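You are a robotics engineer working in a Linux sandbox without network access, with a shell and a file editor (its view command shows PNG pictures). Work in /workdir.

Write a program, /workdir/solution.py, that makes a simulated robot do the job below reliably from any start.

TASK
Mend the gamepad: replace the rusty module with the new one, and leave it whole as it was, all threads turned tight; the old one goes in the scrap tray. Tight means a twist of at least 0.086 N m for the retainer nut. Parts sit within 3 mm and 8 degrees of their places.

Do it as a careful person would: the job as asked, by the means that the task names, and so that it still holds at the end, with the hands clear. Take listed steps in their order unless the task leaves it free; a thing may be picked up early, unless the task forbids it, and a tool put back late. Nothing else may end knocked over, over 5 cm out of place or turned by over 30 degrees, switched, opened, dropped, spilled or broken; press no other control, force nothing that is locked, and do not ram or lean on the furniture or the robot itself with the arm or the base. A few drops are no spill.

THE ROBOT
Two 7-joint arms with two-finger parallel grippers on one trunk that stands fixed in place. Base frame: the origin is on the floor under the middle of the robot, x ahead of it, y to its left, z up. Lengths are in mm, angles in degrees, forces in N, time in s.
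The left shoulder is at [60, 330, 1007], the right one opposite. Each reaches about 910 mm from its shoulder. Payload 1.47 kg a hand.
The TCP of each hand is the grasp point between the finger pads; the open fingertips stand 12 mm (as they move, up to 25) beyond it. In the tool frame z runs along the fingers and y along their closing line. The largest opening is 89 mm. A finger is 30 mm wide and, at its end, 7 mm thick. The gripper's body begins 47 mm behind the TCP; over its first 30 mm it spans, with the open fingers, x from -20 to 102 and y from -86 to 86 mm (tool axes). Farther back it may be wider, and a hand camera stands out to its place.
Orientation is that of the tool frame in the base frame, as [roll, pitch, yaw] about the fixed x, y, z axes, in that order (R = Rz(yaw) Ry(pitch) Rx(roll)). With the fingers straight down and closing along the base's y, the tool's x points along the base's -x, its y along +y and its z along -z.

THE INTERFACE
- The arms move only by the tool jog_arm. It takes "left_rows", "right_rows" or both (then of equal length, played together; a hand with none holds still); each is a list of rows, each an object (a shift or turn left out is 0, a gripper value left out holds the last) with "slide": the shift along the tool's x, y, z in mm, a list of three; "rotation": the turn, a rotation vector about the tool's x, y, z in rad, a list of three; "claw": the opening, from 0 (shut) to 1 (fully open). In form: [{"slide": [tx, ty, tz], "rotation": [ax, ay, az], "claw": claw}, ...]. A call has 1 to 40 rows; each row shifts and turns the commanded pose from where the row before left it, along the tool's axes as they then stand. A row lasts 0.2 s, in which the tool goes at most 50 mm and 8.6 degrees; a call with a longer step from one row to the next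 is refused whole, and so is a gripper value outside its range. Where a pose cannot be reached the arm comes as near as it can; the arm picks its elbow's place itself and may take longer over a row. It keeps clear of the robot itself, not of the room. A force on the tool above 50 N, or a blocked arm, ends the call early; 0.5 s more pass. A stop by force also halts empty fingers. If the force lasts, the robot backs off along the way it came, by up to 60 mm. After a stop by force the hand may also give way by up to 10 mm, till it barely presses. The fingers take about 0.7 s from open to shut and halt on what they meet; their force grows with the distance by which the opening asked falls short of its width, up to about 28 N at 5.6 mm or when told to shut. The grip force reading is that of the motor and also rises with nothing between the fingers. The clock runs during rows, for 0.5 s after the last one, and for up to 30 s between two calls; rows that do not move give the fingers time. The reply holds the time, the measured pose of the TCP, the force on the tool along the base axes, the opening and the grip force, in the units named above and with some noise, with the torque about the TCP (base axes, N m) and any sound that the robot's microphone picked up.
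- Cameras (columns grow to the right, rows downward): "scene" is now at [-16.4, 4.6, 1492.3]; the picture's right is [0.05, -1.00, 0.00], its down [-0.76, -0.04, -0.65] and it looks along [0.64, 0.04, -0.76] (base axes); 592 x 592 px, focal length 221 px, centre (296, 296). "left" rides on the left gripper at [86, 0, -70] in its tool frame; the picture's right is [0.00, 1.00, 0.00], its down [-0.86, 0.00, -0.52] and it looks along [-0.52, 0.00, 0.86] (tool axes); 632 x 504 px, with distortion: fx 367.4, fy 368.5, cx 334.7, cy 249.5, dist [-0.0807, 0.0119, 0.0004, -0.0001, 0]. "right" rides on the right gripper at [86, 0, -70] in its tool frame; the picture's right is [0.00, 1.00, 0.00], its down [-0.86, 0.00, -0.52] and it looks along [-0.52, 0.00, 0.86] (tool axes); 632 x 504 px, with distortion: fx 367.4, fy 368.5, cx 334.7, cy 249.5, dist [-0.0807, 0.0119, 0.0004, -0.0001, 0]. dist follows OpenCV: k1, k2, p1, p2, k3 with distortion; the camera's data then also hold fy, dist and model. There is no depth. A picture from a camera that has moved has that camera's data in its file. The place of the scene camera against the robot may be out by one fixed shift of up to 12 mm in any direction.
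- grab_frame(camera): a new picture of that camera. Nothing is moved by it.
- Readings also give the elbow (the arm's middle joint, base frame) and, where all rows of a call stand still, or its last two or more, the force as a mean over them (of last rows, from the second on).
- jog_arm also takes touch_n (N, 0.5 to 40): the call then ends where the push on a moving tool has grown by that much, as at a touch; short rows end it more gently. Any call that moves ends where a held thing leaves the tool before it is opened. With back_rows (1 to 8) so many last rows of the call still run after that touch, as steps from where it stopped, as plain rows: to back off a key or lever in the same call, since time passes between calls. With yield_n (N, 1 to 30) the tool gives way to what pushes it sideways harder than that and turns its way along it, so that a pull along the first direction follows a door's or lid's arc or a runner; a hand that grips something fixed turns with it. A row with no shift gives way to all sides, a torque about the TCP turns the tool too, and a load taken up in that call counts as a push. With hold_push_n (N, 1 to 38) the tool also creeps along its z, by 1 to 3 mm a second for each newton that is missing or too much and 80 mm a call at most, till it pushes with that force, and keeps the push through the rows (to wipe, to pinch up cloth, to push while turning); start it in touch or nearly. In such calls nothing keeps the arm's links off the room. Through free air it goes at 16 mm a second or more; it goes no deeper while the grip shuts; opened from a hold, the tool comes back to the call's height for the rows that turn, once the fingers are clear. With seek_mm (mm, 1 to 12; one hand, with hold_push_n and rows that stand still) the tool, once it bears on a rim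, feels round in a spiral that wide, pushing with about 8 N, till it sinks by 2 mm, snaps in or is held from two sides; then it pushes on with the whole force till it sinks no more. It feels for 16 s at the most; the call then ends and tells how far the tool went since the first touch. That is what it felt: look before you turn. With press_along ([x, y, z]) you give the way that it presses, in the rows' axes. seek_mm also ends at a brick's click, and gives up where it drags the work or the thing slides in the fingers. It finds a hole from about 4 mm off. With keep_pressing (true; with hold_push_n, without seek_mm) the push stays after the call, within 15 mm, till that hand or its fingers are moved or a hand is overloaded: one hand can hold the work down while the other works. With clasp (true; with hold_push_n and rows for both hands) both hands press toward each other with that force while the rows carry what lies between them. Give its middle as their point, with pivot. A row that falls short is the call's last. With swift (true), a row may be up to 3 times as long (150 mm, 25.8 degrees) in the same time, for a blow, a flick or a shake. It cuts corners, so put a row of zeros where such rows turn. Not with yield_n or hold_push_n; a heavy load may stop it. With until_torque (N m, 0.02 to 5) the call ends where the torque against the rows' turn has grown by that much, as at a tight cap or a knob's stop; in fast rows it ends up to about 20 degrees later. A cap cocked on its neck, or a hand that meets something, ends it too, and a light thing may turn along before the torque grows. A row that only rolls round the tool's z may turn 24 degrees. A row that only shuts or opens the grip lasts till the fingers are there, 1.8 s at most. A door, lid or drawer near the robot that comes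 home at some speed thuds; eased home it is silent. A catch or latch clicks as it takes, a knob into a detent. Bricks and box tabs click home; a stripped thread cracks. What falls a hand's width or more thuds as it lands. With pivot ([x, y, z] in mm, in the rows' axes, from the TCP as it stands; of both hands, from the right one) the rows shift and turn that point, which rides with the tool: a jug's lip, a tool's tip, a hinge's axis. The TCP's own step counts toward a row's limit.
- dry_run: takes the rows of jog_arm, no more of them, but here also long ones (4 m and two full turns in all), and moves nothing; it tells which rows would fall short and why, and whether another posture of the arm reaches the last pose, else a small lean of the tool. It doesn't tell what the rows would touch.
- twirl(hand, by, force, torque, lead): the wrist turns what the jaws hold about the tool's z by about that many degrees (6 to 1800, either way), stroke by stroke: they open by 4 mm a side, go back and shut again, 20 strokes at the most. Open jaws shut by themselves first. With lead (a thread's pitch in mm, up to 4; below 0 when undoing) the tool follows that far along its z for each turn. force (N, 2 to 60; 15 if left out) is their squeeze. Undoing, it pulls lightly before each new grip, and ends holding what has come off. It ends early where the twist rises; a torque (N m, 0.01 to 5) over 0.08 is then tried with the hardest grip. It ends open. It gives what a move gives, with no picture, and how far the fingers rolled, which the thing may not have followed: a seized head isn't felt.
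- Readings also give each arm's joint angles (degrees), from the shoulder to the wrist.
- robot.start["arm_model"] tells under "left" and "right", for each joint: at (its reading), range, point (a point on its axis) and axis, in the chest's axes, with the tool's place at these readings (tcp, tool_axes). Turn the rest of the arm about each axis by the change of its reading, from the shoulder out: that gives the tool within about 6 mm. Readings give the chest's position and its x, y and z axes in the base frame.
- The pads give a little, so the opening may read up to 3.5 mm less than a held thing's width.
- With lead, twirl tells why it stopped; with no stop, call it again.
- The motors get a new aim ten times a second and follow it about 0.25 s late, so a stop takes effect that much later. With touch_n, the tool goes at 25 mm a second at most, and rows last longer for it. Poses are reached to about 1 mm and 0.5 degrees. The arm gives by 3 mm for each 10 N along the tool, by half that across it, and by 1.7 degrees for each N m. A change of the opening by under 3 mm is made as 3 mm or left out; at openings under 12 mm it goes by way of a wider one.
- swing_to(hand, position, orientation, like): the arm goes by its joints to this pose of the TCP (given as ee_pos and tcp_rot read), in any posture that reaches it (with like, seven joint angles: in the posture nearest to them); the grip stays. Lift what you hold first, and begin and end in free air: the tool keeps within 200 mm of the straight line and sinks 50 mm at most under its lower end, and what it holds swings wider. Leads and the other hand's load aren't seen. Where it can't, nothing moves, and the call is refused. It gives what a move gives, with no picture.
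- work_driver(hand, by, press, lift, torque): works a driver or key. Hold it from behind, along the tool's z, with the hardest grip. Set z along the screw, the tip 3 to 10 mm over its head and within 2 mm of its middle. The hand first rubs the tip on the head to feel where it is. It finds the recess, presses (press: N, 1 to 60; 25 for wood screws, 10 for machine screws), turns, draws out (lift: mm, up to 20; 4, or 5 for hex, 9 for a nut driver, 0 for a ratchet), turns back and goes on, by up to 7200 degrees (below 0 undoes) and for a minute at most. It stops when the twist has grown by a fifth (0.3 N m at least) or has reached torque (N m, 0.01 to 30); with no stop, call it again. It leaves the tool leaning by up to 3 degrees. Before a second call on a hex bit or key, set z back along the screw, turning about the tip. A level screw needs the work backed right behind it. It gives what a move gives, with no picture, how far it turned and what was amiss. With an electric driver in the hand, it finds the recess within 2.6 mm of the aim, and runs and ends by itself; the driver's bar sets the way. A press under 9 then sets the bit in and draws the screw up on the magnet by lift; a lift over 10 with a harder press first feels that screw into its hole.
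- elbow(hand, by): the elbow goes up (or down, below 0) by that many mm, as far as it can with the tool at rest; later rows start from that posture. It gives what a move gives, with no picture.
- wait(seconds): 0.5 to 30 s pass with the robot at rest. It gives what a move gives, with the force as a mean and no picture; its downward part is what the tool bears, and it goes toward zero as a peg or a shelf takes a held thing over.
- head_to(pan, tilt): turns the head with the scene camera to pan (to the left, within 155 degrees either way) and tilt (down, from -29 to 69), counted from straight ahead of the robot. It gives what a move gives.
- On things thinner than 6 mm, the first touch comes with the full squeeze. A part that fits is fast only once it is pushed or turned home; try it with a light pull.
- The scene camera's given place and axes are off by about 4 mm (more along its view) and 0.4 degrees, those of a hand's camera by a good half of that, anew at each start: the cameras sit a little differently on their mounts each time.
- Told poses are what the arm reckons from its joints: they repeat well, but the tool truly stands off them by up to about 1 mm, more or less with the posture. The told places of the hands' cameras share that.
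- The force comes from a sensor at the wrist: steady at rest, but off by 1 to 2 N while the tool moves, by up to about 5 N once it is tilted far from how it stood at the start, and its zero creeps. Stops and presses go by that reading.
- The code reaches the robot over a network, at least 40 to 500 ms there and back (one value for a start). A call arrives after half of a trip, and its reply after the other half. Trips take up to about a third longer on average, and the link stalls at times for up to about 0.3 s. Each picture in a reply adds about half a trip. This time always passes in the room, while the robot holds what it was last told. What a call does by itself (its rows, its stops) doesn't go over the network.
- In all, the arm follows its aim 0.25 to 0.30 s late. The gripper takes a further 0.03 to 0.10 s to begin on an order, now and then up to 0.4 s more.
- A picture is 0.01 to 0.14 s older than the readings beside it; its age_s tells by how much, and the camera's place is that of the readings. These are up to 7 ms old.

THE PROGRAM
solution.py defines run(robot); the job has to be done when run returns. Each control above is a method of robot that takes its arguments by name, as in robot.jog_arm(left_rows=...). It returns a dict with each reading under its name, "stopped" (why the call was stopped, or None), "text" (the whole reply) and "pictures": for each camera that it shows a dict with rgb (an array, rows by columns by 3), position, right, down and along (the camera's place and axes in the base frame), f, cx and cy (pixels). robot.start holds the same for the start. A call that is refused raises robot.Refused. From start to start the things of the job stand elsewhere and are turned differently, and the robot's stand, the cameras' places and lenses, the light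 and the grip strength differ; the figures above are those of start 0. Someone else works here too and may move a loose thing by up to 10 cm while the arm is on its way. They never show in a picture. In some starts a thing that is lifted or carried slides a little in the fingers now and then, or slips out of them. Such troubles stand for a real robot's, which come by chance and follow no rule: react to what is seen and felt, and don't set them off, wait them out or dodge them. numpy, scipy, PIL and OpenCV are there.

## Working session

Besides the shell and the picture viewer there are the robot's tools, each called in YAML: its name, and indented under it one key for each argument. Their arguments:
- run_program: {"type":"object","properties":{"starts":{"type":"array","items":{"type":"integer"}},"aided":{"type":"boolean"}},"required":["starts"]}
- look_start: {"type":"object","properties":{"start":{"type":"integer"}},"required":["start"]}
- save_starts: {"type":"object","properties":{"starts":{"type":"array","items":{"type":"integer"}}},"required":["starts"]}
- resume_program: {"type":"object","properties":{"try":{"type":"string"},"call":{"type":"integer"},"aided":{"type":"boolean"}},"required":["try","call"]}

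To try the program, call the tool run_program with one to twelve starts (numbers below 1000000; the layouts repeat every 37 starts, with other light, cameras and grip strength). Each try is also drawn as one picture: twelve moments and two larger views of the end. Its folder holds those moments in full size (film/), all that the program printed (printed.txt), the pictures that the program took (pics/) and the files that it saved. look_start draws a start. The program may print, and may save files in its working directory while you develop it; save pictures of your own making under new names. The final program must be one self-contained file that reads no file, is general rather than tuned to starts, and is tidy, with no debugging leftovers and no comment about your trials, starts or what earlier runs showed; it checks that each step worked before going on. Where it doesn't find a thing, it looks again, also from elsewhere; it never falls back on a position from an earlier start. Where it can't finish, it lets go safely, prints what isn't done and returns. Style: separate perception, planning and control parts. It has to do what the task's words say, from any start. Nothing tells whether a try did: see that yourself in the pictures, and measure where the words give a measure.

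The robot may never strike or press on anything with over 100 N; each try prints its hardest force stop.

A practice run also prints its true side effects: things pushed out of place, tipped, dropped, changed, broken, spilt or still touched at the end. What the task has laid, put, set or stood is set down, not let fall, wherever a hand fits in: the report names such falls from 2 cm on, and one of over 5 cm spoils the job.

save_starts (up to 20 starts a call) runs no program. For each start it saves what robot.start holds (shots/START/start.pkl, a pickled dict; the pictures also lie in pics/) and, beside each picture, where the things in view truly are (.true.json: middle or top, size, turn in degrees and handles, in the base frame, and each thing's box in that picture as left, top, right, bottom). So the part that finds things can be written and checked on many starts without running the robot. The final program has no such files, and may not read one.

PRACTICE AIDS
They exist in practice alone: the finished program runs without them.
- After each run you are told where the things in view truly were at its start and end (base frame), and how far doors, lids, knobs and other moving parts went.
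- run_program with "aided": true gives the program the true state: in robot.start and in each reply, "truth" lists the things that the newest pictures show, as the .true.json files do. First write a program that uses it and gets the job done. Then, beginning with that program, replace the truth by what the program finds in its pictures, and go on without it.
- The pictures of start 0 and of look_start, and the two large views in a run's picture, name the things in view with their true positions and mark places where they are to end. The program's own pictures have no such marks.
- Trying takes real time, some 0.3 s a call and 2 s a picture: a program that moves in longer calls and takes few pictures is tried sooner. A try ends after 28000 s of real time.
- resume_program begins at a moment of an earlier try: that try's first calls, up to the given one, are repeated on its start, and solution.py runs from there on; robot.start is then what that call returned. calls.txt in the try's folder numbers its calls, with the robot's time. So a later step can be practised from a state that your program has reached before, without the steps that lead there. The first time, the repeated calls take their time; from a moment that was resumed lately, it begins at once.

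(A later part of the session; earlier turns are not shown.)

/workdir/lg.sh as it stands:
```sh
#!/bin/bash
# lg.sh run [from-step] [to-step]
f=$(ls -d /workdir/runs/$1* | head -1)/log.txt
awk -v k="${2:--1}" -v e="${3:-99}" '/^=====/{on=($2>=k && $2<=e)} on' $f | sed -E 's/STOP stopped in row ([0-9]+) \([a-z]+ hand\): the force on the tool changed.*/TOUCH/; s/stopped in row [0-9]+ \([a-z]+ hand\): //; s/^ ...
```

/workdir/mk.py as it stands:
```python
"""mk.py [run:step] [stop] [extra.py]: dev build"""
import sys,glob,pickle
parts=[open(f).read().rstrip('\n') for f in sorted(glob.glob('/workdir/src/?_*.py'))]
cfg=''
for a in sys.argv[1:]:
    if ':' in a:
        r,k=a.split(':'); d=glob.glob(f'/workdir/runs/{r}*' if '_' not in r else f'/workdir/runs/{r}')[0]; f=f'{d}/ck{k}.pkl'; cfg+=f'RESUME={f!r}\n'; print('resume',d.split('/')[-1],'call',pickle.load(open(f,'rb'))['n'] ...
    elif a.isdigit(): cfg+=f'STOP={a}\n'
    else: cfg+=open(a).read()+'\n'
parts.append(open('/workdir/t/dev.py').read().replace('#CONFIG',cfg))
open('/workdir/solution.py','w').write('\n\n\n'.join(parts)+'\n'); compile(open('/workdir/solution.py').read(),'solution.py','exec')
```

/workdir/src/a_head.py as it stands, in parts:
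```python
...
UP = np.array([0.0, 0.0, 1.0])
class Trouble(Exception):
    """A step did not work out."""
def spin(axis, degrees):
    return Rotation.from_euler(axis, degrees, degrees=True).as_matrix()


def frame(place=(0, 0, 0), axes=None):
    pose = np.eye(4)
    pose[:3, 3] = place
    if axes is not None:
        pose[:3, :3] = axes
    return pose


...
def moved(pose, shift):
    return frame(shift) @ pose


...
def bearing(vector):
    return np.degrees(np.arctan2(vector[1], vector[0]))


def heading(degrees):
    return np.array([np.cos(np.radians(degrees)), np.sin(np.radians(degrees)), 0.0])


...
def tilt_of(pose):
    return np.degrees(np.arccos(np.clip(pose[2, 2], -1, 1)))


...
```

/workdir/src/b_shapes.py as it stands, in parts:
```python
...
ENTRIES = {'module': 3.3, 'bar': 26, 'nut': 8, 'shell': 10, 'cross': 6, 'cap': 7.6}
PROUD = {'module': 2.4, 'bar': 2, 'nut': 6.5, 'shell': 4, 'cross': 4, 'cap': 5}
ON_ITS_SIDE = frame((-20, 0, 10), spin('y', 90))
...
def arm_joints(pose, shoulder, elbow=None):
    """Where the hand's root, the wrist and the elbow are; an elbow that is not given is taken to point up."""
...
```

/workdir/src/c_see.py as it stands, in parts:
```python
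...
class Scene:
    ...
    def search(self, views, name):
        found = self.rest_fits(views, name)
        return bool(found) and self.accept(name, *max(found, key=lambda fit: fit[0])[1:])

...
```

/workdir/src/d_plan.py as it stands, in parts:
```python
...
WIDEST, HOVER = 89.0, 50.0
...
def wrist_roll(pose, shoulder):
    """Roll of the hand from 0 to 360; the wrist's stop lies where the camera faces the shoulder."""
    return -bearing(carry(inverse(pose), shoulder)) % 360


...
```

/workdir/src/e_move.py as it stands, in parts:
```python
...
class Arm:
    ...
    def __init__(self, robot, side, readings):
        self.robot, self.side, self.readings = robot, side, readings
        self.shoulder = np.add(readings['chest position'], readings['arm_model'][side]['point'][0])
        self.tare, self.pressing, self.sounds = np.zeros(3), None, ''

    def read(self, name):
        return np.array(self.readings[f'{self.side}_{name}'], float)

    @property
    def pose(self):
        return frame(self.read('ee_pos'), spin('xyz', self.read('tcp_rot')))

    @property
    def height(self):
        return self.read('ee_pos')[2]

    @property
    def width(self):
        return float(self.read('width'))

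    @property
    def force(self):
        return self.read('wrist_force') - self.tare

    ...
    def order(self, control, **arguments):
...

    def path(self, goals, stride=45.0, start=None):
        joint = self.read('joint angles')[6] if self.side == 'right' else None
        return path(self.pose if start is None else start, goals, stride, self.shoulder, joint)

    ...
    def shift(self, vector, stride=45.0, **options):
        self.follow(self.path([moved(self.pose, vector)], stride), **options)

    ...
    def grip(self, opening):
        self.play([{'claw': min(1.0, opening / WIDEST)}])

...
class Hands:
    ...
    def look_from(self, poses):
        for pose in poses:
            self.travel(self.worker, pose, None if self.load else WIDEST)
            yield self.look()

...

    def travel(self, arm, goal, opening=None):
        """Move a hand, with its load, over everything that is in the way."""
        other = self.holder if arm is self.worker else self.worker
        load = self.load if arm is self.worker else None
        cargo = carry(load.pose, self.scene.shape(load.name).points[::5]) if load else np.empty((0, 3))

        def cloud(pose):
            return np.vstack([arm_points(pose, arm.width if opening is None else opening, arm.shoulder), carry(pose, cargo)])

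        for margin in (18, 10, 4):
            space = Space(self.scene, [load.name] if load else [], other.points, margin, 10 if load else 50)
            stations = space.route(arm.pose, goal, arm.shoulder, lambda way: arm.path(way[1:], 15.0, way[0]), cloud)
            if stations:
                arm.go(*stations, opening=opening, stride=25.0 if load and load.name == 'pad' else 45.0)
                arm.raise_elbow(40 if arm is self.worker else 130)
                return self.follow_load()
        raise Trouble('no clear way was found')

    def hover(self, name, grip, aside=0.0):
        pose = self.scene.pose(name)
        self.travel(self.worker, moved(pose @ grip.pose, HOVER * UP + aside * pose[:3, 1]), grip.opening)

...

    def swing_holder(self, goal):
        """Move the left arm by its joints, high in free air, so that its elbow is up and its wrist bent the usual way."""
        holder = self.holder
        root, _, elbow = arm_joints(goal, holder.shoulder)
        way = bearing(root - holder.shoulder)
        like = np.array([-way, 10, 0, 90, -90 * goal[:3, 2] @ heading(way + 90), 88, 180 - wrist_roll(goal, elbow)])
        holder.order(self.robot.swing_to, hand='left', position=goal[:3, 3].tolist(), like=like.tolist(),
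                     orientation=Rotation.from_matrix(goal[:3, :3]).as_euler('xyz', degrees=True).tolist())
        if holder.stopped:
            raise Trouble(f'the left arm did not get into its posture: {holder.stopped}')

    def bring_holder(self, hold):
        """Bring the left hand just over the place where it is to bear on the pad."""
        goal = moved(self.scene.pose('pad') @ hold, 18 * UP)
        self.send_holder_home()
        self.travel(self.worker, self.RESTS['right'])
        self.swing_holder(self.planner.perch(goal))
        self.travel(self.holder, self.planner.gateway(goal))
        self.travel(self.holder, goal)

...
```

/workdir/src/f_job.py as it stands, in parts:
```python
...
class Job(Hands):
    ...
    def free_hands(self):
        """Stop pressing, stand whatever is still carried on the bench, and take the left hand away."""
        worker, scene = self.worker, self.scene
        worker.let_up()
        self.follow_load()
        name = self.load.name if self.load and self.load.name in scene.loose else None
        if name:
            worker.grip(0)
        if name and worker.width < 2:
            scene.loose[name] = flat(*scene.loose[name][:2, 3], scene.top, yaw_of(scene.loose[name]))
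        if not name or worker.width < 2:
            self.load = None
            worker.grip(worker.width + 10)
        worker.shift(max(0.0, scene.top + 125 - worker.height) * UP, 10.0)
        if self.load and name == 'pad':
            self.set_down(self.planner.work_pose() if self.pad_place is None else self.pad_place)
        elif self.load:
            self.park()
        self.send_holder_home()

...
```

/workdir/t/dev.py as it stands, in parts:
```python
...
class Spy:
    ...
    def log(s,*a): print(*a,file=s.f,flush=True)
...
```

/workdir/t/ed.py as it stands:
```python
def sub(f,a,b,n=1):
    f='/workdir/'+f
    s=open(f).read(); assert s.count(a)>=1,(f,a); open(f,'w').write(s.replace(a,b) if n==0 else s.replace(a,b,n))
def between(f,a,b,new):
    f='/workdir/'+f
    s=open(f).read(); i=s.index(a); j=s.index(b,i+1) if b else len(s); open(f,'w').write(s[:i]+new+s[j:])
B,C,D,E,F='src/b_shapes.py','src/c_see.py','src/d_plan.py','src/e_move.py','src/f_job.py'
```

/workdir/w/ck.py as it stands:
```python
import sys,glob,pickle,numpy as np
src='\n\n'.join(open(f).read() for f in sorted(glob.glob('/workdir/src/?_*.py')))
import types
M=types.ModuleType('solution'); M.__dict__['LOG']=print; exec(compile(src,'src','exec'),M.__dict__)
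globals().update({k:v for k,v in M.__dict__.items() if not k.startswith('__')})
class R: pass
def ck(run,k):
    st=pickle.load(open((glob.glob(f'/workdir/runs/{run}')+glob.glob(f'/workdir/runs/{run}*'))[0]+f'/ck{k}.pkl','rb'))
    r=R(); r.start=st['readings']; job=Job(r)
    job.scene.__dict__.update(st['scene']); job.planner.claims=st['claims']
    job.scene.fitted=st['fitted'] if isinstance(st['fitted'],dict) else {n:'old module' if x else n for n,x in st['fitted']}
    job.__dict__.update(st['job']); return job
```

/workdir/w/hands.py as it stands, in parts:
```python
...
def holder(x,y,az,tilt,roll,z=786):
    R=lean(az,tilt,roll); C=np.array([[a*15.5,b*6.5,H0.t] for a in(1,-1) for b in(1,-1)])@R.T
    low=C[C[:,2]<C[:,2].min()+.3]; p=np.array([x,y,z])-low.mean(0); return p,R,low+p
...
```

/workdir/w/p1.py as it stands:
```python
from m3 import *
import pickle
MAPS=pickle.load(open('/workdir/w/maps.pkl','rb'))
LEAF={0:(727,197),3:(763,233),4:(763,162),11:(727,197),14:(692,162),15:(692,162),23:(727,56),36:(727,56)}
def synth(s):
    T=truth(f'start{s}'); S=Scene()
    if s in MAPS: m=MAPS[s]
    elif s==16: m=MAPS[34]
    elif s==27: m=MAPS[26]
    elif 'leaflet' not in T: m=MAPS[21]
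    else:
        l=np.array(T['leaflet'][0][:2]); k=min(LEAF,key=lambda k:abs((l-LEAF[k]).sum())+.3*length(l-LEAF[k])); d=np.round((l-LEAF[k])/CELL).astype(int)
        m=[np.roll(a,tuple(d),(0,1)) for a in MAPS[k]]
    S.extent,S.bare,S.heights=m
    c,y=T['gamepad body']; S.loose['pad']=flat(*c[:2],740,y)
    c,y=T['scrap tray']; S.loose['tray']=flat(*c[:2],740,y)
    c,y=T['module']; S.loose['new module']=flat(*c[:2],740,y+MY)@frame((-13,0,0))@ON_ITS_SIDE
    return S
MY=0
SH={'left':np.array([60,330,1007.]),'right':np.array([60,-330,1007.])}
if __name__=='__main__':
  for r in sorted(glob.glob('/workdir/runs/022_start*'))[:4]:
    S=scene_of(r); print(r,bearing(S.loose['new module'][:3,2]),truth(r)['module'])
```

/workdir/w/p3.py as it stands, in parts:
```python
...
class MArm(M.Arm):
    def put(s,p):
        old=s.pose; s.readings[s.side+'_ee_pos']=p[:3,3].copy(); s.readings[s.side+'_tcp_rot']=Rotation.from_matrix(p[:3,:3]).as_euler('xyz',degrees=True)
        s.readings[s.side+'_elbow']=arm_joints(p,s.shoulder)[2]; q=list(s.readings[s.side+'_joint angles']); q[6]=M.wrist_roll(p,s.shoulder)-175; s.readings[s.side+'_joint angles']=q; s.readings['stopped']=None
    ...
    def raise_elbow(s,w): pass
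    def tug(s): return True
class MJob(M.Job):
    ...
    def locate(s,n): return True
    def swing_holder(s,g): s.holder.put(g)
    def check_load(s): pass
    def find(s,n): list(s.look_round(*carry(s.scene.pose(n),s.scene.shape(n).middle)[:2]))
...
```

```bash
cd /workdir && W=330 ./lg.sh 050_start16 3 3 | grep -v spot | sed -E 's/F \[[^]]*\] Mz [-0-9.]+//; s/approached as far as the arm can//; s/\(1 is at the shoulder\)//' | grep -B14 -A5 -m1 MISHAP; echo; W=330 ./lg.sh 050_start26 11 11 | sed -E 's/F \[[^]]*\] Mz [-0-9.]+//; s/approached as far as the arm can//; s/\(1 is at the shoulder\)//' | grep -B9 -A5 -m1 MISHAP;  for r in runs/050_*; do echo $r; W=300 ./lg.sh $(basename $r) 4 11 | grep -e 'order L.* q' | sed -E 's/F \[.*(q \[)/\1/; s/order L//' | awk '{print "   ",$0}' | cut -c1-100 | grep -v -e ' 11[01][0-9]\.[0-9]\]' | awk '{printf "%s |", substr($0,index($0,"q ["))} END{print ""}' ; done
```

```text
71 lift_off>order R [478.1 -67.7 819.2]  w 19.9  
      TRUE load new module off(tool) [-0.4  0.7 -0.2] tilt 0 yaw -140.0 at [565.0 -268.0 789.0]
72 go>order R [548.5 -280.7 795.5]  w 19.9  q [-81 67 63 128 -148 1 62] el 1098
73 raise_elbow>order R [548.6 -280.9 795.7]  w 19.9  right hand out of reach : row 1 q [-78 64 64 125 -166 -1 85] el 1117
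74 lower>order R [548.1 -281.7 766.7]  w 19.9 TOUCH
75 grip>order R [546.8 -281.4 766.8]  w 30.0  
76 go>order R [547.7 -281.7 816.9]  w 30.0  
77 go>order R [563.7 -268.5 876.3]  w 88.3  q [13 43 -12 70 -171 -67 64] el 1185
78 raise_elbow>order R [563.6 -268.6 876.3]  w 88.3  right hand out of reach : row 1 q [13 43 -12 70 -171 -67 64] el 1185
80 go>order R [564.2 -268.8 966.7]  w 88.3  q [24 45 -38 59 -154 -83 110] el 1184
81 raise_elbow>order R [564.2 -268.7 966.9]  w 88.3  right hand out of reach : row 1 q [17 43 -22 58 -165 -82 116] el 1189
83 go>order R [564.3 -268.3 876.4]  w 88.3  q [28 49 -42 71 -148 -71 160] el 1171
84 raise_elbow>order R [564.4 -268.2 876.7]  w 88.3  right hand out of reach : row 1 q [24 47 -34 71 -155 -70 163] el 1176
86 go>order R [563.5 -268.3 876.1]  w 88.3  right hand out of reach : row 6 (row 6: joint 6 7 at its end ; short by 1.0 mm and 7.0 degrees) q [43 77 -92 78 -102 -95 176] el 1077
MISHAP the right hand did not get to its goal: out of reach
88 grip>order R [563.4 -268.7 876.0]  w 88.3  
89 shift>order R [563.4 -268.7 876.0]  w 88.3  
90 go>order R [595.2 -162.6 875.7]  w 88.3  q [31 69 -57 38 -128 -88 52] el 1085
91 raise_elbow>order R [595.3 -163.0 875.9]  w 88.3  right hand out of reach : row 1 q [31 69 -57 38 -128 -88 52] el 1085
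    see pad [ 596.  -164.5  738.6] -63.4 share 0.89 [ 0.3 -1.   0. ]

280 raise_elbow>order R [514.9 26.3 833.3]  w 28.9  right hand out of reach : row 1 q [174 -44 -125 98 -41 60 131] el 1198
    see pad [518.4  -5.3 739.1] -67.2 share 0.82 [ 0.1 -0.   0. ]
282 lower>order R [515.1 25.8 784.6]  w 28.9  
283 grip>order R [514.9 25.8 785.0]  w 20.0  heard: pop 
      TRUE load left module off(tool) [-0.2 -0.3 -1.2] tilt 0 yaw -67.0 at [515.0 26.0 780.0]
284 shift>order R [514.8 25.7 790.7]  w 20.0  
      TRUE load old module off(tool) [-0.6 -0.3 -0.4] tilt 0 yaw -67.0 at [515.0 26.0 823.0]
285 lift_off>order R [514.9 25.3 834.5]  w 20.0  
286 go>order R [561.2 66.5 846.1]  w 20.0  right hand out of reach : row 8 (row 8: joint 1 at its end ; short by 4.0 mm and 3.0 degrees) q [175 -79 -91 75 -79 92 95] el 1064
MISHAP the right hand did not get to its goal: out of reach
288 grip>order R [561.1 66.5 845.9]  w 20.0  
289 shift>order R [561.9 65.6 855.8]  w 20.0  right hand out of reach : row 2 (row 2: joint 1 at its end ; short by 8.0 mm and 0.0 degrees) 
290 go>order R [563.2 65.7 853.9]  w 20.0  right hand out of reach : row 1 (row 1: joint 1 at its end ; short by 12.0 mm and 6.0 degrees) q [175 -76 -92 74 -76 91 94] el 1074
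MISHAP the right hand did not get to its goal: out of reach
292 grip>order R [563.7 65.6 853.5]  w 20.0  
runs/050_start16

runs/050_start21
q [-8 5 -4 109 -83 86 23] el 1295 |q [18 11 20 135 -106 50 51] el 1285 |q [18 24 20 130 -135 45 62] el 1256 |q [16 13 22 135 -108 52 53] el 1281 |q [-11 4 -2 109 -83 86 23] el 1295 |q [-21 4 10 109 82 86 -113] el 1295 |q [-3 12 24 140 114 56 -155] el 1283 |q [-1 25 19 133 149 51 -175] el 1250 |q [7 -3 9 159 119 62 -159] el 1302 |q [-6 4 -6 109 83 87 -113] el 1295 |q [-10 4 -2 109 83 86 157] el 1295 |q [7 7 14 142 102 39 128] el 1292 |q [8 21 10 133 135 32 109] el 1263 |q [5 8 15 141 102 39 128] el 1290 |q [-11 5 -1 108 83 87 157] el 1294 |
runs/050_start24
q [-8 5 -4 109 -82 86 23] el 1295 |q [20 10 22 137 -107 50 52] el 1287 |q [22 21 22 135 -117 54 60] el 1264 |q [21 12 22 136 -108 52 53] el 1284 |q [-9 5 -3 109 -83 86 23] el 1295 |q [-19 4 9 109 82 86 -113] el 1295 |q [-2 4 24 151 117 60 -158] el 1296 |q [14 18 5 144 160 57 -175] el 1270 |q [83 -27 -66 168 119 42 -172] el 1278 |q [95 -36 -86 112 53 56 -103] el 1246 |q [106 -10 -113 110 77 78 -112] el 1292 |q [-11 5 0 109 83 86 157] el 1295 |q [5 -2 17 153 107 41 125] el 1302 |q [4 14 13 144 148 34 101] el 1279 |q [4 -1 17 152 109 43 122] el 1301 |q [-10 4 -1 109 83 86 156] el 1295 |
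runs/050_start26
q [-7 5 -5 109 -82 86 23] el 1295 |q [28 20 30 126 -94 64 48] el 1267 |q [30 29 28 124 -101 67 55] el 1240 |q [28 21 29 125 -95 64 48] el 1263 |q [-10 5 -2 109 -83 86 23] el 1295 |q [-9 5 -4 109 -83 86 23] el 1295 |q [30 23 29 122 -90 69 48] el 1260 |q [31 32 29 120 -96 72 54] el 1232 |q [30 24 30 121 -91 70 48] el 1256 |q [-10 5 -3 109 -83 86 23] el 1295 |q [-6 5 -7 109 -82 86 113] el 1295 |q [17 6 26 148 -117 63 154] el 1293 |q [18 22 26 143 -146 65 162] el 1262 |q [-8 -32 54 164 -115 34 162] el 1272 |q [25 -21 21 166 -116 50 153] el 1298 |q [-13 4 0 109 -83 86 114] el 1295 |q [-13 5 0 109 -83 86 23] el 1295 |q [16 0 24 151 -106 40 55] el 1300 |q [17 16 25 144 -135 42 66] el 1276 |
runs/050_start27
q [-8 5 -5 109 -82 86 23] el 1295 |q [30 17 35 131 -96 64 49] el 1274 |q [32 27 32 129 -103 68 56] el 1247 |q [31 19 34 129 -97 64 49] el 1270 |q [-12 5 -1 109 -83 86 24] el 1295 |q [-7 5 -6 109 -82 86 113] el 1295 |q [20 3 30 152 -118 63 156] el 1297 |q [21 19 29 147 -150 64 163] el 1268 |q [-4 -34 59 168 -118 35 170] el 1266 |q [43 -20 10 171 -119 56 156] el 1300 |q [2 5 -14 109 -82 85 114] el 1295 |q [-8 5 -5 109 -83 86 23] el 1295 |q [24 2 31 148 -104 41 53] el 1298 |q [25 16 30 145 -118 49 63] el 1276 |q [23 3 31 147 -104 42 52] el 1297 |q [-14 4 2 109 -83 87 24] el 1295 |
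runs/050_start7
q [-6 4 -7 109 -82 86 23] el 1295 |q [38 56 26 70 -96 69 24] el 1133 |q [39 62 24 68 -98 67 29] el 1104 |q [39 56 23 69 -93 67 24] el 1133 |q [-7 5 -6 109 -82 86 23] el 1295 |q [-17 4 6 109 82 86 -113] el 1295 |q [16 36 19 104 102 48 -142] el 1214 |q [19 48 15 92 135 35 -161] el 1168 |q [13 20 16 127 110 54 -150] el 1264 |q [-10 5 -2 109 83 87 -113] el 1294 |q [-6 5 -6 109 -83 86 23] el 1295 |q [26 35 23 105 -96 51 34] el 1221 |q [27 44 21 99 -111 42 37] el 1182 |q [27 35 22 103 -94 51 32] el 1220 |q [-8 5 -5 109 -82 86 23] el 1295 |
```

```bash
cd /workdir && cat > w/q3.py <<'EOF'
import glob,re,sys
for d in sorted(sum([glob.glob(f'/workdir/runs/{a}_*') for a in sys.argv[1:]],[])):
    step=0; prev=None; odd=False; out=[]
    for l in open(d+'/log.txt'):
        if l.startswith('====='): step=int(l.split()[1])
        m=re.search(r'^(\d+) (\S+) R t \S+ (\[.*?\]).* q (\[.*\])',l)
        if m:
            q=eval(m[4]); now=abs(q[0])>95 or abs(q[2])>95 or q[5]<12 or abs(q[4])>100
            cur=f"{step}:{m[1]} {[round(v) for v in eval(m[3])]} {q}".replace(',','')
            if now and not odd: out.append(f'  IN {prev} -> {cur}')
            if odd and not now: out.append(f'     out {cur}')
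            odd=now; prev=cur
    print(d[-11:]); print(*out[:8],sep='\n') if out else None
EOF
python3 w/q3.py 048 050
```

```text
048_start16
  IN 3:37 [678 -77 958] [26 28 -4 86 2 50 -56] -> 3:39 [674 -78 858] [32 29 -9 110 17 9 -13]
     out 3:41 [687 -73 866] [42 34 -23 98 25 27 38]
048_start21
048_start24
  IN 3:51 [800 -63 818] [13 55 9 74 -23 18 19] -> 3:57 [634 -78 801] [-2 35 20 118 -33 -5 10]
     out 3:62 [636 -74 878] [2 40 31 81 -21 65 -99]
048_start26
  IN 2:37 [554 16 967] [52 28 -22 81 11 73 104] -> 2:39 [548 8 826] [-10 43 46 135 8 -41 -39]
     out 2:52 [572 -108 876] [30 22 -7 104 3 55 -112]
048_start27
  IN 3:45 [620 8 965] [45 32 -20 77 12 65 104] -> 3:47 [634 22 816] [84 56 -56 106 -41 6 105]
     out 3:48 [634 22 818] [52 39 -16 101 -86 31 127]
048_start34
/048_start4
/048_start7
  IN 3:48 [684 -40 959] [42 34 -23 79 16 54 101] -> 3:50 [730 -16 818] [67 62 -52 93 -23 4 83]
     out 3:51 [731 -16 818] [43 49 -19 86 -79 22 116]
050_start16
  IN 3:38 [679 -77 959] [26 28 -4 86 2 50 -56] -> 3:40 [674 -79 858] [33 30 -10 110 20 9 -15]
     out 3:42 [701 -67 871] [43 41 -27 84 25 44 41]
  IN 3:67 [477 -68 818] [22 11 10 137 -86 19 -69] -> 3:72 [548 -281 796] [-81 67 63 128 -148 1 62]
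050_start21
050_start24
  IN 3:52 [801 -64 820] [21 55 -1 74 -5 16 8] -> 3:57 [634 -77 800] [3 34 19 120 -11 -6 -9]
     out 3:62 [636 -76 877] [-4 43 40 81 -28 67 -94]
  IN 3:73 [639 -82 820] [11 53 2 65 31 79 56] -> 3:78 [582 -59 797] [6 28 19 120 142 22 -165]
     out 3:83 [597 -44 878] [34 32 -7 89 4 60 -112]
050_start26
  IN 2:35 [554 18 967] [50 28 -20 81 10 73 104] -> 2:37 [548 8 826] [-6 41 42 135 5 -40 -34]
     out 2:44 [586 -121 798] [-10 58 38 70 -6 84 51]
  IN 4:116 [682 -92 821] [12 49 4 71 21 63 53] -> 4:121 [457 -111 798] [117 52 -79 153 -36 -16 101]
     out 4:126 [475 -116 877] [86 12 -61 125 14 50 -120]
  IN 4:135 [476 -117 968] [65 -1 -37 117 0 63 110] -> 5:137 [500 -621 980] [85 -29 -105 100 -29 74 -13]
     out 8:215 [501 -621 981] [82 -47 -89 98 -47 85 -2]
  IN 8:215 [501 -621 981] [82 -47 -89 98 -47 85 -2] -> 8:216 [500 -621 982] [103 -15 -131 101 -12 69 -25]
     out 11:264 [501 -621 978] [82 -45 -92 99 -45 83 -3]
050_start27
  IN 3:46 [620 8 965] [45 32 -20 78 12 64 103] -> 3:48 [634 22 817] [84 56 -56 106 -41 7 104]
     out 3:49 [635 21 818] [52 39 -16 101 -86 31 127]
/050_start7
  IN 3:46 [684 -40 959] [36 33 -15 80 10 53 104] -> 3:48 [733 -16 832] [64 58 -48 91 -37 7 92]
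     out 3:49 [733 -16 834] [38 47 -12 86 -82 26 114]
```

```bash
cd /workdir && PYTHONPATH=t python3 - <<'EOF'
from ed import *
between(E,'''    def swing_holder(self''','''    def bring_holder(self''','')
sub(E,'self.swing_holder(','self.holder.swing(',0); sub(F,'self.swing_holder(','self.holder.swing(')
sub(E,"            self.holder.swing(self.RESTS['left'])","            holder.swing(self.RESTS['left'])")
sub(E,'''    def path(self, goals''','''    def swing(self, goal):
        """Go by the joints, in free air, into the usual posture: the elbow up and the wrist bent downwards."""
        root, _, elbow = arm_joints(goal, self.shoulder)
        way, mirror = bearing(root - self.shoulder), 1 if self.side == 'right' else -1
        rolls = mirror * np.array([way, 90 * goal[:3, 2] @ heading(way + 90), wrist_roll(goal, elbow) - 180])
        self.order(self.robot.swing_to, hand=self.side, position=goal[:3, 3].tolist(),
                   orientation=Rotation.from_matrix(goal[:3, :3]).as_euler('xyz', degrees=True).tolist(),
                   like=np.array([rolls[0], 10, 0, 90, rolls[1], 80, rolls[2]]).tolist())
        if self.stopped:
            raise Trouble(f'the {self.side} arm did not get into its posture: {self.stopped}')

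    def path(self, goals''')
sub(E,'''    @property
    def stopped(self):''','''    @property
    def twisted(self):
        """Whether the shoulder or the wrist has flipped over, as may happen when the hand leans."""
        angles = self.read('joint angles')
        return np.abs(angles[[0, 2, 4]]).max() > 95 or angles[5] < 10

    @property
    def stopped(self):''')
sub(E,'''    def travel(self, arm, goal, opening=None):
        """Move a hand, with its load, over everything that is in the way."""
''','''    def untwist(self):
        """Take the right hand aside without turning its wrist, and get the arm into its usual posture there."""
        worker, rest = self.worker, self.RESTS['right']
        turn = bearing(rest[:3, 3] - worker.shoulder) - bearing(worker.pose[:3, 3] - worker.shoulder)
        self.travel(worker, frame(rest[:3, 3], spin('z', turn) @ worker.pose[:3, :3]))
        worker.swing(rest)

    def visit(self, goal, opening):
        """Bring the right hand to a pose; if it arrives empty and upright but twisted, put that right and come again."""
        self.travel(self.worker, goal, opening)
        if self.worker.twisted and tilt_of(goal) > 170 and not self.load:
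            self.untwist()
            self.travel(self.worker, goal, opening)

    def travel(self, arm, goal, opening=None):
        """Move a hand, with its load, over everything that is in the way."""
''')
sub(E,"            self.travel(self.worker, pose, None if self.load else WIDEST)","            self.visit(pose, None if self.load else WIDEST)")
sub(E,"        self.travel(self.worker, moved(pose @ grip.pose, HOVER * UP + aside * pose[:3, 1]), grip.opening)","        self.visit(moved(pose @ grip.pose, HOVER * UP + aside * pose[:3, 1]), grip.opening)")
sub(F,'''        worker.shift(max(0.0, scene.top + 125 - worker.height) * UP, 10.0)
''','''        worker.shift(max(0.0, scene.top + 125 - worker.height) * UP, 10.0)
        if worker.twisted:
            self.untwist()
''')
sub('w/p3.py',"    def swing_holder(s,g): s.holder.put(g)\n",""); sub('w/p3.py',"    def tug(s)","    def swing(s,g): s.put(g)\n    def tug(s)")
EOF
W=200 ./lg.sh 050_start21 16 16 | grep -v spot | sed -E 's/q \[.*//' | head -40
```

```text
===== 16 fit the cross call 441
442 go>order R [726.2 -179.6 816.4] F [0.1 -0.5 0.0] Mz 0.01 w 32.1  
    see cross [ 723.9 -179.6  739.7] -28.5 share 0.88 [-0.6  0.1  0. ]
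444 lower>order R [723.3 -179.6 766.9] F [0.2 -0.6 0.2] Mz 0.01 w 32.1  
445 grip>order R [723.2 -178.7 767.2] F [0.1 -0.3 0.5] Mz 0.01 w 22.0  
      TRUE load cross off(tool) [ 1.5 -0.8 -0.6] tilt 0 yaw -28.0 at [723.0 -179.0 757.0]
446 shift>order R [723.9 -179.1 778.9] F [-0.2 -0.6 -0.1] Mz 0.01 w 22.0  
      TRUE load cross off(tool) [ 0.8 -0.7 -3. ] tilt 0 yaw -87.0 at [608.0 92.0 845.0]
447 go>order R [608.8 91.7 864.5] F [0.4 -0.7 0.1] Mz 0.01 w 22.0  
    see pad [583.   34.8 739.7] -88.1 share 0.59 [-0.2 -0.2  0. ]
    see cross [606.9  90.  837. ] -87.5 share 0.89 [-1.1 -1.   0. ]
449 go>order R [610.9 92.2 821.7] F [0.3 -0.6 0.0] Mz 0.01 w 22.0  
450 lower>order R [611.6 92.8 817.0] F [0.1 -0.6 0.3] Mz 0.02 w 22.0 TOUCH
  proud 3.59 [0.68 0.25 ]
451 grip>order R [611.5 92.7 816.9] F [0.0 -0.5 0.2] Mz 0.01 w 32.1  
452 go>order R [611.6 92.3 866.9] F [0.2 -0.5 0.3] Mz 0.0 w 32.1  
453 go>order R [608.7 91.0 871.1] F [0.1 -0.9 0.1] Mz 0.01 w 0.0  
    see pad [582.6  34.7 739.7] -88.1 share 0.61 [-0.3 -0.1  0. ]
455 lower>order R [608.7 91.0 829.9] F [0.4 -0.5 0.1] Mz 0.0 w 0.0 TOUCH
  thumb 9.10
MISHAP the cross is not in its seat
457 grip>order R [608.8 90.9 829.7] F [0.1 -0.6 0.2] Mz 0.01 w 9.9  
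458 shift>order R [609.1 90.6 865.2] F [0.1 -0.7 -0.1] Mz 0.01 w 9.9  
459 go>order R [582.6 34.5 877.1] F [0.4 -0.6 0.0] Mz 0.0 w 88.3  
460 raise_elbow>order R [582.7 34.7 877.0] F [0.4 -0.7 0.2] Mz 0.01 w 88.3  right hand out of reach approached as far as the arm can: row 1 
    see pad [582.9  34.5 739.7] -87.9 share 0.83 [ 0.3 -0.2  0. ]
462 go>order R [595.2 80.8 877.0] F [0.5 -0.4 -0.3] Mz 0.01 w 88.3  
464 go>order R [585.9 72.1 965.1] F [0.3 -0.4 -0.1] Mz 0.02 w 88.3  
466 go>order R [595.3 80.7 876.4] F [0.5 -0.1 0.0] Mz 0.02 w 88.3  
468 go>order R [595.1 80.6 876.6] F [0.2 -0.5 -0.3] Mz 0.01 w 88.3  
470 go>order R [585.6 73.0 964.9] F [0.7 -0.5 -0.1] Mz 0.01 w 88.3  
471 raise_elbow>order R [585.5 72.6 965.4] F [0.7 -0.3 0.1] Mz 0.02 w 88.3  right hand out of reach approached as far as the arm can: row 1 
    FOUND cross [612.6  95.5 795.3] tilt 27 err [ 0.6 -0.5  0.3] true tilt 27
    GRIP cross lean 27 w 23 rest 0 cost 5
473 go>order R [619.3 103.9 871.1] F [0.2 -0.5 -1.3] Mz 0.04 w 32.3  
    see cross [611.2  94.  790.8] 2.8 share 0.86 [0.  0.3 0. ]
475 lower>order R [618.8 103.5 821.7] F [-0.2 -0.5 -1.3] Mz 0.06 w 32.3  
476 grip>order R [618.8 103.4 821.9] F [-0.1 -0.5 -1.1] Mz 0.05 w 23.2  
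      TRUE load cross off(tool) [-0.7  1.1 -0.8] tilt 28 yaw -81.0 at [612.0 94.0 846.0]
477 lift_off>order R [618.9 103.0 871.7] F [-0.4 -0.4 -2.0] Mz 0.06 w 23.2  
```

```bash
cd /workdir && cat > w/q4.py <<'EOF'
import glob,re,sys,collections,numpy as np
S=collections.defaultdict(list)
for d in sorted(sum([glob.glob(f'/workdir/runs/{a}_*') for a in sys.argv[1:]],[])):
    step=0; last=None; tr=None; names={}
    for l in open(d+'/log.txt'):
        if l.startswith('====='): step=int(l.split()[1]); nm=l.split(' call')[0].split()[-1]; tr=None
        if step<12: continue
        m=re.match(r'\s+see (.*?) \[.*share (\S+) \[(.*)\]',l)
        if m and m[1]!='pad': last=(np.hypot(*[float(x) for x in m[3].split()[:2]]),float(m[2]))
        m=re.match(r'\s+TRUE load .* off\(tool\) \[(.*?)\]',l)
        if m: tr=[round(float(x)) for x in m[1].split()]
        m=re.match(r'\s+(proud|felt|thumb|pressed) (\S+)',l)
        if m:
            if m[1]=='proud': S[step].append(f'\n   {d[-11:]} s{last[0]:.1f}/{last[1]} {tr} p{float(m[2]):.1f}')
            elif S[step]: S[step][-1]+=f' {m[1][0]}{float(m[2]):.1f}'
for k in sorted(S): print(k,*[s.replace('_start','_').replace('/','',0) for s in S[k]])
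EOF
python3 w/q4.py 040 050 | sed 's/, /,/g' | paste - - - | cut -c1-210
```

```text
12 	   040_10 s0.3/0.61 [1,0,0] p1.1 t0.5 p-0.8 t-0.2 p-0.8 	   040_11 s0.7/0.6 [0,1,-1] p1.2 t1.1 p-0.8 t-0.3 p-0.9 
   040_12 s0.5/0.54 [-1,2,-1] p1.2 t1.2 p-0.7 t0.0 p-0.8 	   040_13 s0.5/0.61 [0,0,0] p1.7 t1.3 p-0.5 t0.1 p-0.2 	   040_16 s0.3/0.67 [0,-1,-1] p1.5 t1.4 p-0.5 t0.2 p-0.5 
   040_21 s0.2/0.69 [0,0,-1] p1.1 t1.3 p-0.5 t0.0 p-0.6 	   /040_6 s0.3/0.67 [0,0,-1] p1.3 t1.6 p-0.2 t0.5 p-0.4 	   /040_8 s0.8/0.63 [0,0,-1] p1.6 t1.2 p-0.6 t0.1 p-0.6 
   /040_9 s0.1/0.6 [1,1,0] p1.4 t1.0 p-0.5 t-0.2 p-0.5 	   050_21 s0.4/0.59 [-1,1,-1] p1.3 t1.3 p-0.7 t-0.2 p-0.6 	   050_24 s0.1/0.49 [0,0,-1] p1.1 t1.2 p-0.5 t0.1 p-0.6 
   050_27 s0.3/0.71 [0,-1,-1] p1.3 t1.1 p-0.7 t0.0 p-1.1 	   /050_7 s0.3/0.69 [0,-1,-1] p1.2 t1.1 p-0.2 t0.1 p-0.4	13 
   040_10 s0.3/1.0 [-1,-1,-1] p0.2 	   040_11 s0.4/1.0 [1,-1,-1] p0.1 	   040_12 s1.5/0.87 [-2,0,0] p12.0 f-0.8 
   040_13 s0.7/1.0 [0,0,-1] p0.0 	   040_16 s1.6/1.0 [-2,-1,-1] p1.1 	   040_21 s0.7/0.98 [-1,0,0] p0.3 
   /040_6 s0.1/1.0 [-1,0,-1] p0.0 	   /040_8 s0.3/1.0 [0,-1,0] p0.1 	   /040_9 s0.2/1.0 [0,0,0] p11.7 f-0.2 
   050_21 s0.3/1.0 [-1,0,0] p0.4 	   050_24 s0.1/0.82 [0,0,-1] p-0.1 	   050_27 s0.7/1.0 [0,0,-1] p0.1 
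   /050_7 s0.5/0.84 [0,0,-1] p0.1	14 	   040_10 s0.3/0.97 [0,-1,-1] p4.8 
   040_11 s0.3/0.97 [0,-1,-2] p4.2 	   040_12 s0.3/0.95 [-1,1,-1] p4.3 	   040_13 s0.3/0.95 [1,0,-1] p4.4 
   040_16 s0.6/1.0 [0,-1,-2] p4.7 	   040_21 s0.9/1.0 [-1,1,-1] p4.8 	   /040_6 s0.3/0.97 [-1,0,0] p5.1 
   /040_8 s0.4/0.95 [0,0,-1] p4.5 	   /040_9 s0.3/0.97 [0,0,0] p4.6 	   050_21 s0.1/0.97 [-1,0,0] p4.9 
   050_24 s0.3/0.94 [0,0,0] p4.3 	   050_27 s0.2/0.97 [-1,0,-1] p4.6 	   /050_7 s0.3/0.94 [-1,-1,-1] p4.9
15 	   040_10 s0.4/0.53 [-1,0,0] p1.3 t1.2 p-0.7 	   040_11 s0.4/0.73 [0,0,0] p1.3 t1.4 p-0.6 
   040_12 s0.1/0.67 [1,-2,1] p1.6 t1.4 p-0.5 	   040_13 s0.2/0.74 [0,0,-1] p1.4 t1.4 p-0.2 	   040_16 s0.2/0.73 [1,-1,-1] p1.7 t1.2 p-0.6 
   /040_6 s0.1/0.53 [0,-1,0] p1.7 t1.5 p-0.2 	   /040_8 s0.5/0.61 [0,-1,0] p1.9 t1.3 p-0.5 	   /040_9 s0.3/0.69 [-2,-1,0] p0.9 t1.2 p-0.6 
   050_21 s0.4/0.72 [0,-2,1] p1.4 t1.5 p-0.4 	   050_24 s0.2/0.74 [0,0,1] p1.5 t1.4 p-0.6 	   050_27 s0.4/0.58 [0,-1,0] p1.9 t1.3 p-0.8 
   /050_7 s0.1/0.74 [0,-1,0] p1.4 t1.3 p-0.6	16 	   040_10 s0.3/0.65 [0,1,-1] p1.3 t1.3 p-0.2 
   040_11 s0.5/0.76 [0,1,-1] p1.5 t1.6 p-0.2 	   040_12 s0.3/0.51 [0,-2,-1] p1.6 t1.7 p0.3 	   040_13 s0.6/0.69 [0,1,-1] p1.5 t1.5 p0.5 
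   040_16 s0.1/0.7 [1,-1,-1] p1.5 t1.7 p-0.1 	   /040_6 s0.3/0.8 [1,-1,-1] p1.5 t1.8 p0.2 	   /040_8 s0.4/0.6 [0,0,-1] p5.1 f0.0 t0.5 p0.3 
   /040_9 s0.5/0.83 [1,2,0] p4.8 f0.2 t0.4 p0.2 	   050_21 s1.5/0.89 [1,-1,-3] p3.6 t9.1 	   050_21 s0.1/0.66 [-1,0,0] p1.5 t1.6 p0.2 
   050_24 s0.9/0.54 [0,0,0] p4.5 f0.3 t0.5 p0.3 	   050_27 s1.0/0.65 [-1,0,-1] p0.3 t0.2 p-0.1 	   /050_7 s0.7/0.67 [1,0,-1] p5.4 f0.0 t0.2 p-0.1
17 	   040_10 s0.7/0.83 [0,0,-1] p7.6 f-2.4 t1.6 p0.2 	   040_11 s0.3/0.93 [1,1,-1] p1.2 t1.9 p0.3 
   040_12 s0.2/0.83 [-2,0,-1] p6.8 f0.3 t2.0 p0.8 	   040_13 s0.1/0.87 [0,0,-1] p1.2 t2.4 p0.8 	   040_16 s0.9/0.83 [0,-2,-2] p6.2 f-2.5 t2.0 p0.6 
   /040_6 s1.0/0.87 [-1,0,-2] p6.5 f0.7 t2.3 p0.9 	   /040_8 s1.2/0.79 [0,0,-2] p7.0 f-0.4 t1.9 p0.6 	   /040_9 s0.3/0.87 [0,1,0] p6.3 f-0.2 t2.0 p0.5 
   050_21 s0.4/0.7 [-1,0,0] p1.2 t1.7 p0.5 	   050_24 s0.6/0.8 [0,0,-1] p1.6 t2.0 p0.5 	   050_27 s0.2/0.79 [0,0,-1] p5.8 f1.2 t1.9 p0.3 
   /050_7 s1.1/0.73 [-1,-1,-2] p6.2 f0.8 t1.8 p0.5	18 	   040_10 s0.8/0.85 [0,0,0] p1.4 t1.9 p0.4 
   040_11 s0.8/0.83 [1,0,-2] p1.3 t1.9 p0.5 	   040_12 s0.1/0.8 [0,-1,-1] p6.4 f-0.9 t2.0 p0.7 	   040_13 s0.6/0.87 [0,0,-1] p1.1 t2.3 p0.8 
   040_16 s0.5/0.8 [1,1,-2] p1.3 t2.1 p0.7 	   /040_6 s0.1/0.88 [1,0,-2] p1.3 t1.9 p0.7 	   /040_8 s1.0/0.85 [0,0,-2] p6.8 f-3.1 t2.0 p0.8 
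   /040_9 s1.4/0.88 [0,0,-1] p6.4 f-2.5 t2.0 p0.8 	   050_21 s0.6/0.73 [0,-1,0] p1.2 t2.0 p0.2 	   050_24 s2.3/0.65 [1,-2,0] p7.4 f-2.5 t1.9 p0.6 
   050_27 s1.1/0.77 [1,0,-1] p1.2 t1.7 p0.4 	   /050_7 s0.6/0.7 [1,0,-1] p1.2 t1.6 p0.4	
```

```bash
cd /workdir && PYTHONPATH=t python3 - <<'EOF'
from ed import *
sub(B,"'shell': 4, 'cross': 4, 'cap': 5}","'shell': 3, 'cross': 2.5, 'cap': 3.5}")
EOF
./lg.sh 050_start7 14 14 | sed -E 's/q \[.*//' | tail -22; python3 mk.py
```

```text
388 screw_on>order R [670.5 -152.5 799.6] F [-3.1 -0.5 6.2] Mz 0.04 w 15.7  
389 screw_on>order R [670.5 -152.4 799.6] F [-2.9 0.9 6.1] Mz 0.03 w 15.7  
390 screw_on>order R [670.5 -152.3 799.5] F [-1.1 1.2 4.9] Mz 0.04 w 15.7  
391 screw_on>order R [670.6 -152.3 799.4] F [-1.2 1.3 4.5] Mz 0.03 w 15.7  
392 screw_on>order R [670.6 -152.5 799.6] F [-1.4 1.0 4.6] Mz 0.04 w 15.7  
393 screw_on>order R [670.6 -153.2 800.1] F [1.2 0.3 0.4] Mz 0.03 w 24.1  
394 screw_on>order R [670.5 -153.2 799.7] F [-2.3 -1.1 4.7] Mz 0.01 w 15.7  
395 screw_on>order R [670.7 -153.0 799.6] F [-2.4 -1.3 5.4] Mz 0.02 w 15.7  
396 screw_on>order R [670.8 -152.9 799.6] F [-2.0 -0.3 5.0] Mz 0.03 w 15.7  
397 screw_on>order R [671.0 -153.0 799.5] F [0.4 -0.7 4.0] Mz 0.03 w 15.7  
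398 screw_on>order R [671.2 -153.0 799.5] F [0.3 -0.4 4.0] Mz 0.03 w 15.7  
399 screw_on>order R [671.3 -153.2 799.4] F [0.3 -0.1 3.6] Mz 0.04 w 15.7  
400 screw_on>order R [671.3 -153.4 799.3] F [0.3 -0.5 4.0] Mz 0.04 w 15.7  
401 screw_on>order R [671.2 -153.5 799.3] F [-0.5 -0.1 4.1] Mz 0.04 w 15.7  
402 screw_on>order R [671.0 -153.5 799.1] F [0.4 -1.5 4.4] Mz 0.04 w 15.7  heard: pop 
403 screw_on>order R [670.8 -153.6 799.0] F [0.1 -1.0 4.0] Mz 0.05 w 15.7  heard: snap 
404 screw_on>order R [670.7 -153.4 798.9] F [-2.6 -1.8 5.5] Mz 0.06 w 15.7  
405 screw_on>order R [670.2 -152.7 800.6] F [0.7 0.9 -0.3] Mz 0.02 w 24.1  
406 screw_on>order R [671.9 -153.3 800.6] F [-0.7 -0.5 7.6] Mz 0.03 w 15.7  
407 screw_on>order R [671.9 -153.4 800.5] F [-2.4 -1.5 8.2] Mz 0.18 w 15.9  
408 screw_on>order R [671.7 -153.3 800.4] F [0.9 0.2 0.1] Mz 0.02 w 24.1  
409 go>order R [670.6 -153.0 850.0] F [0.5 0.3 0.1] Mz 0.02 w 24.1  
```

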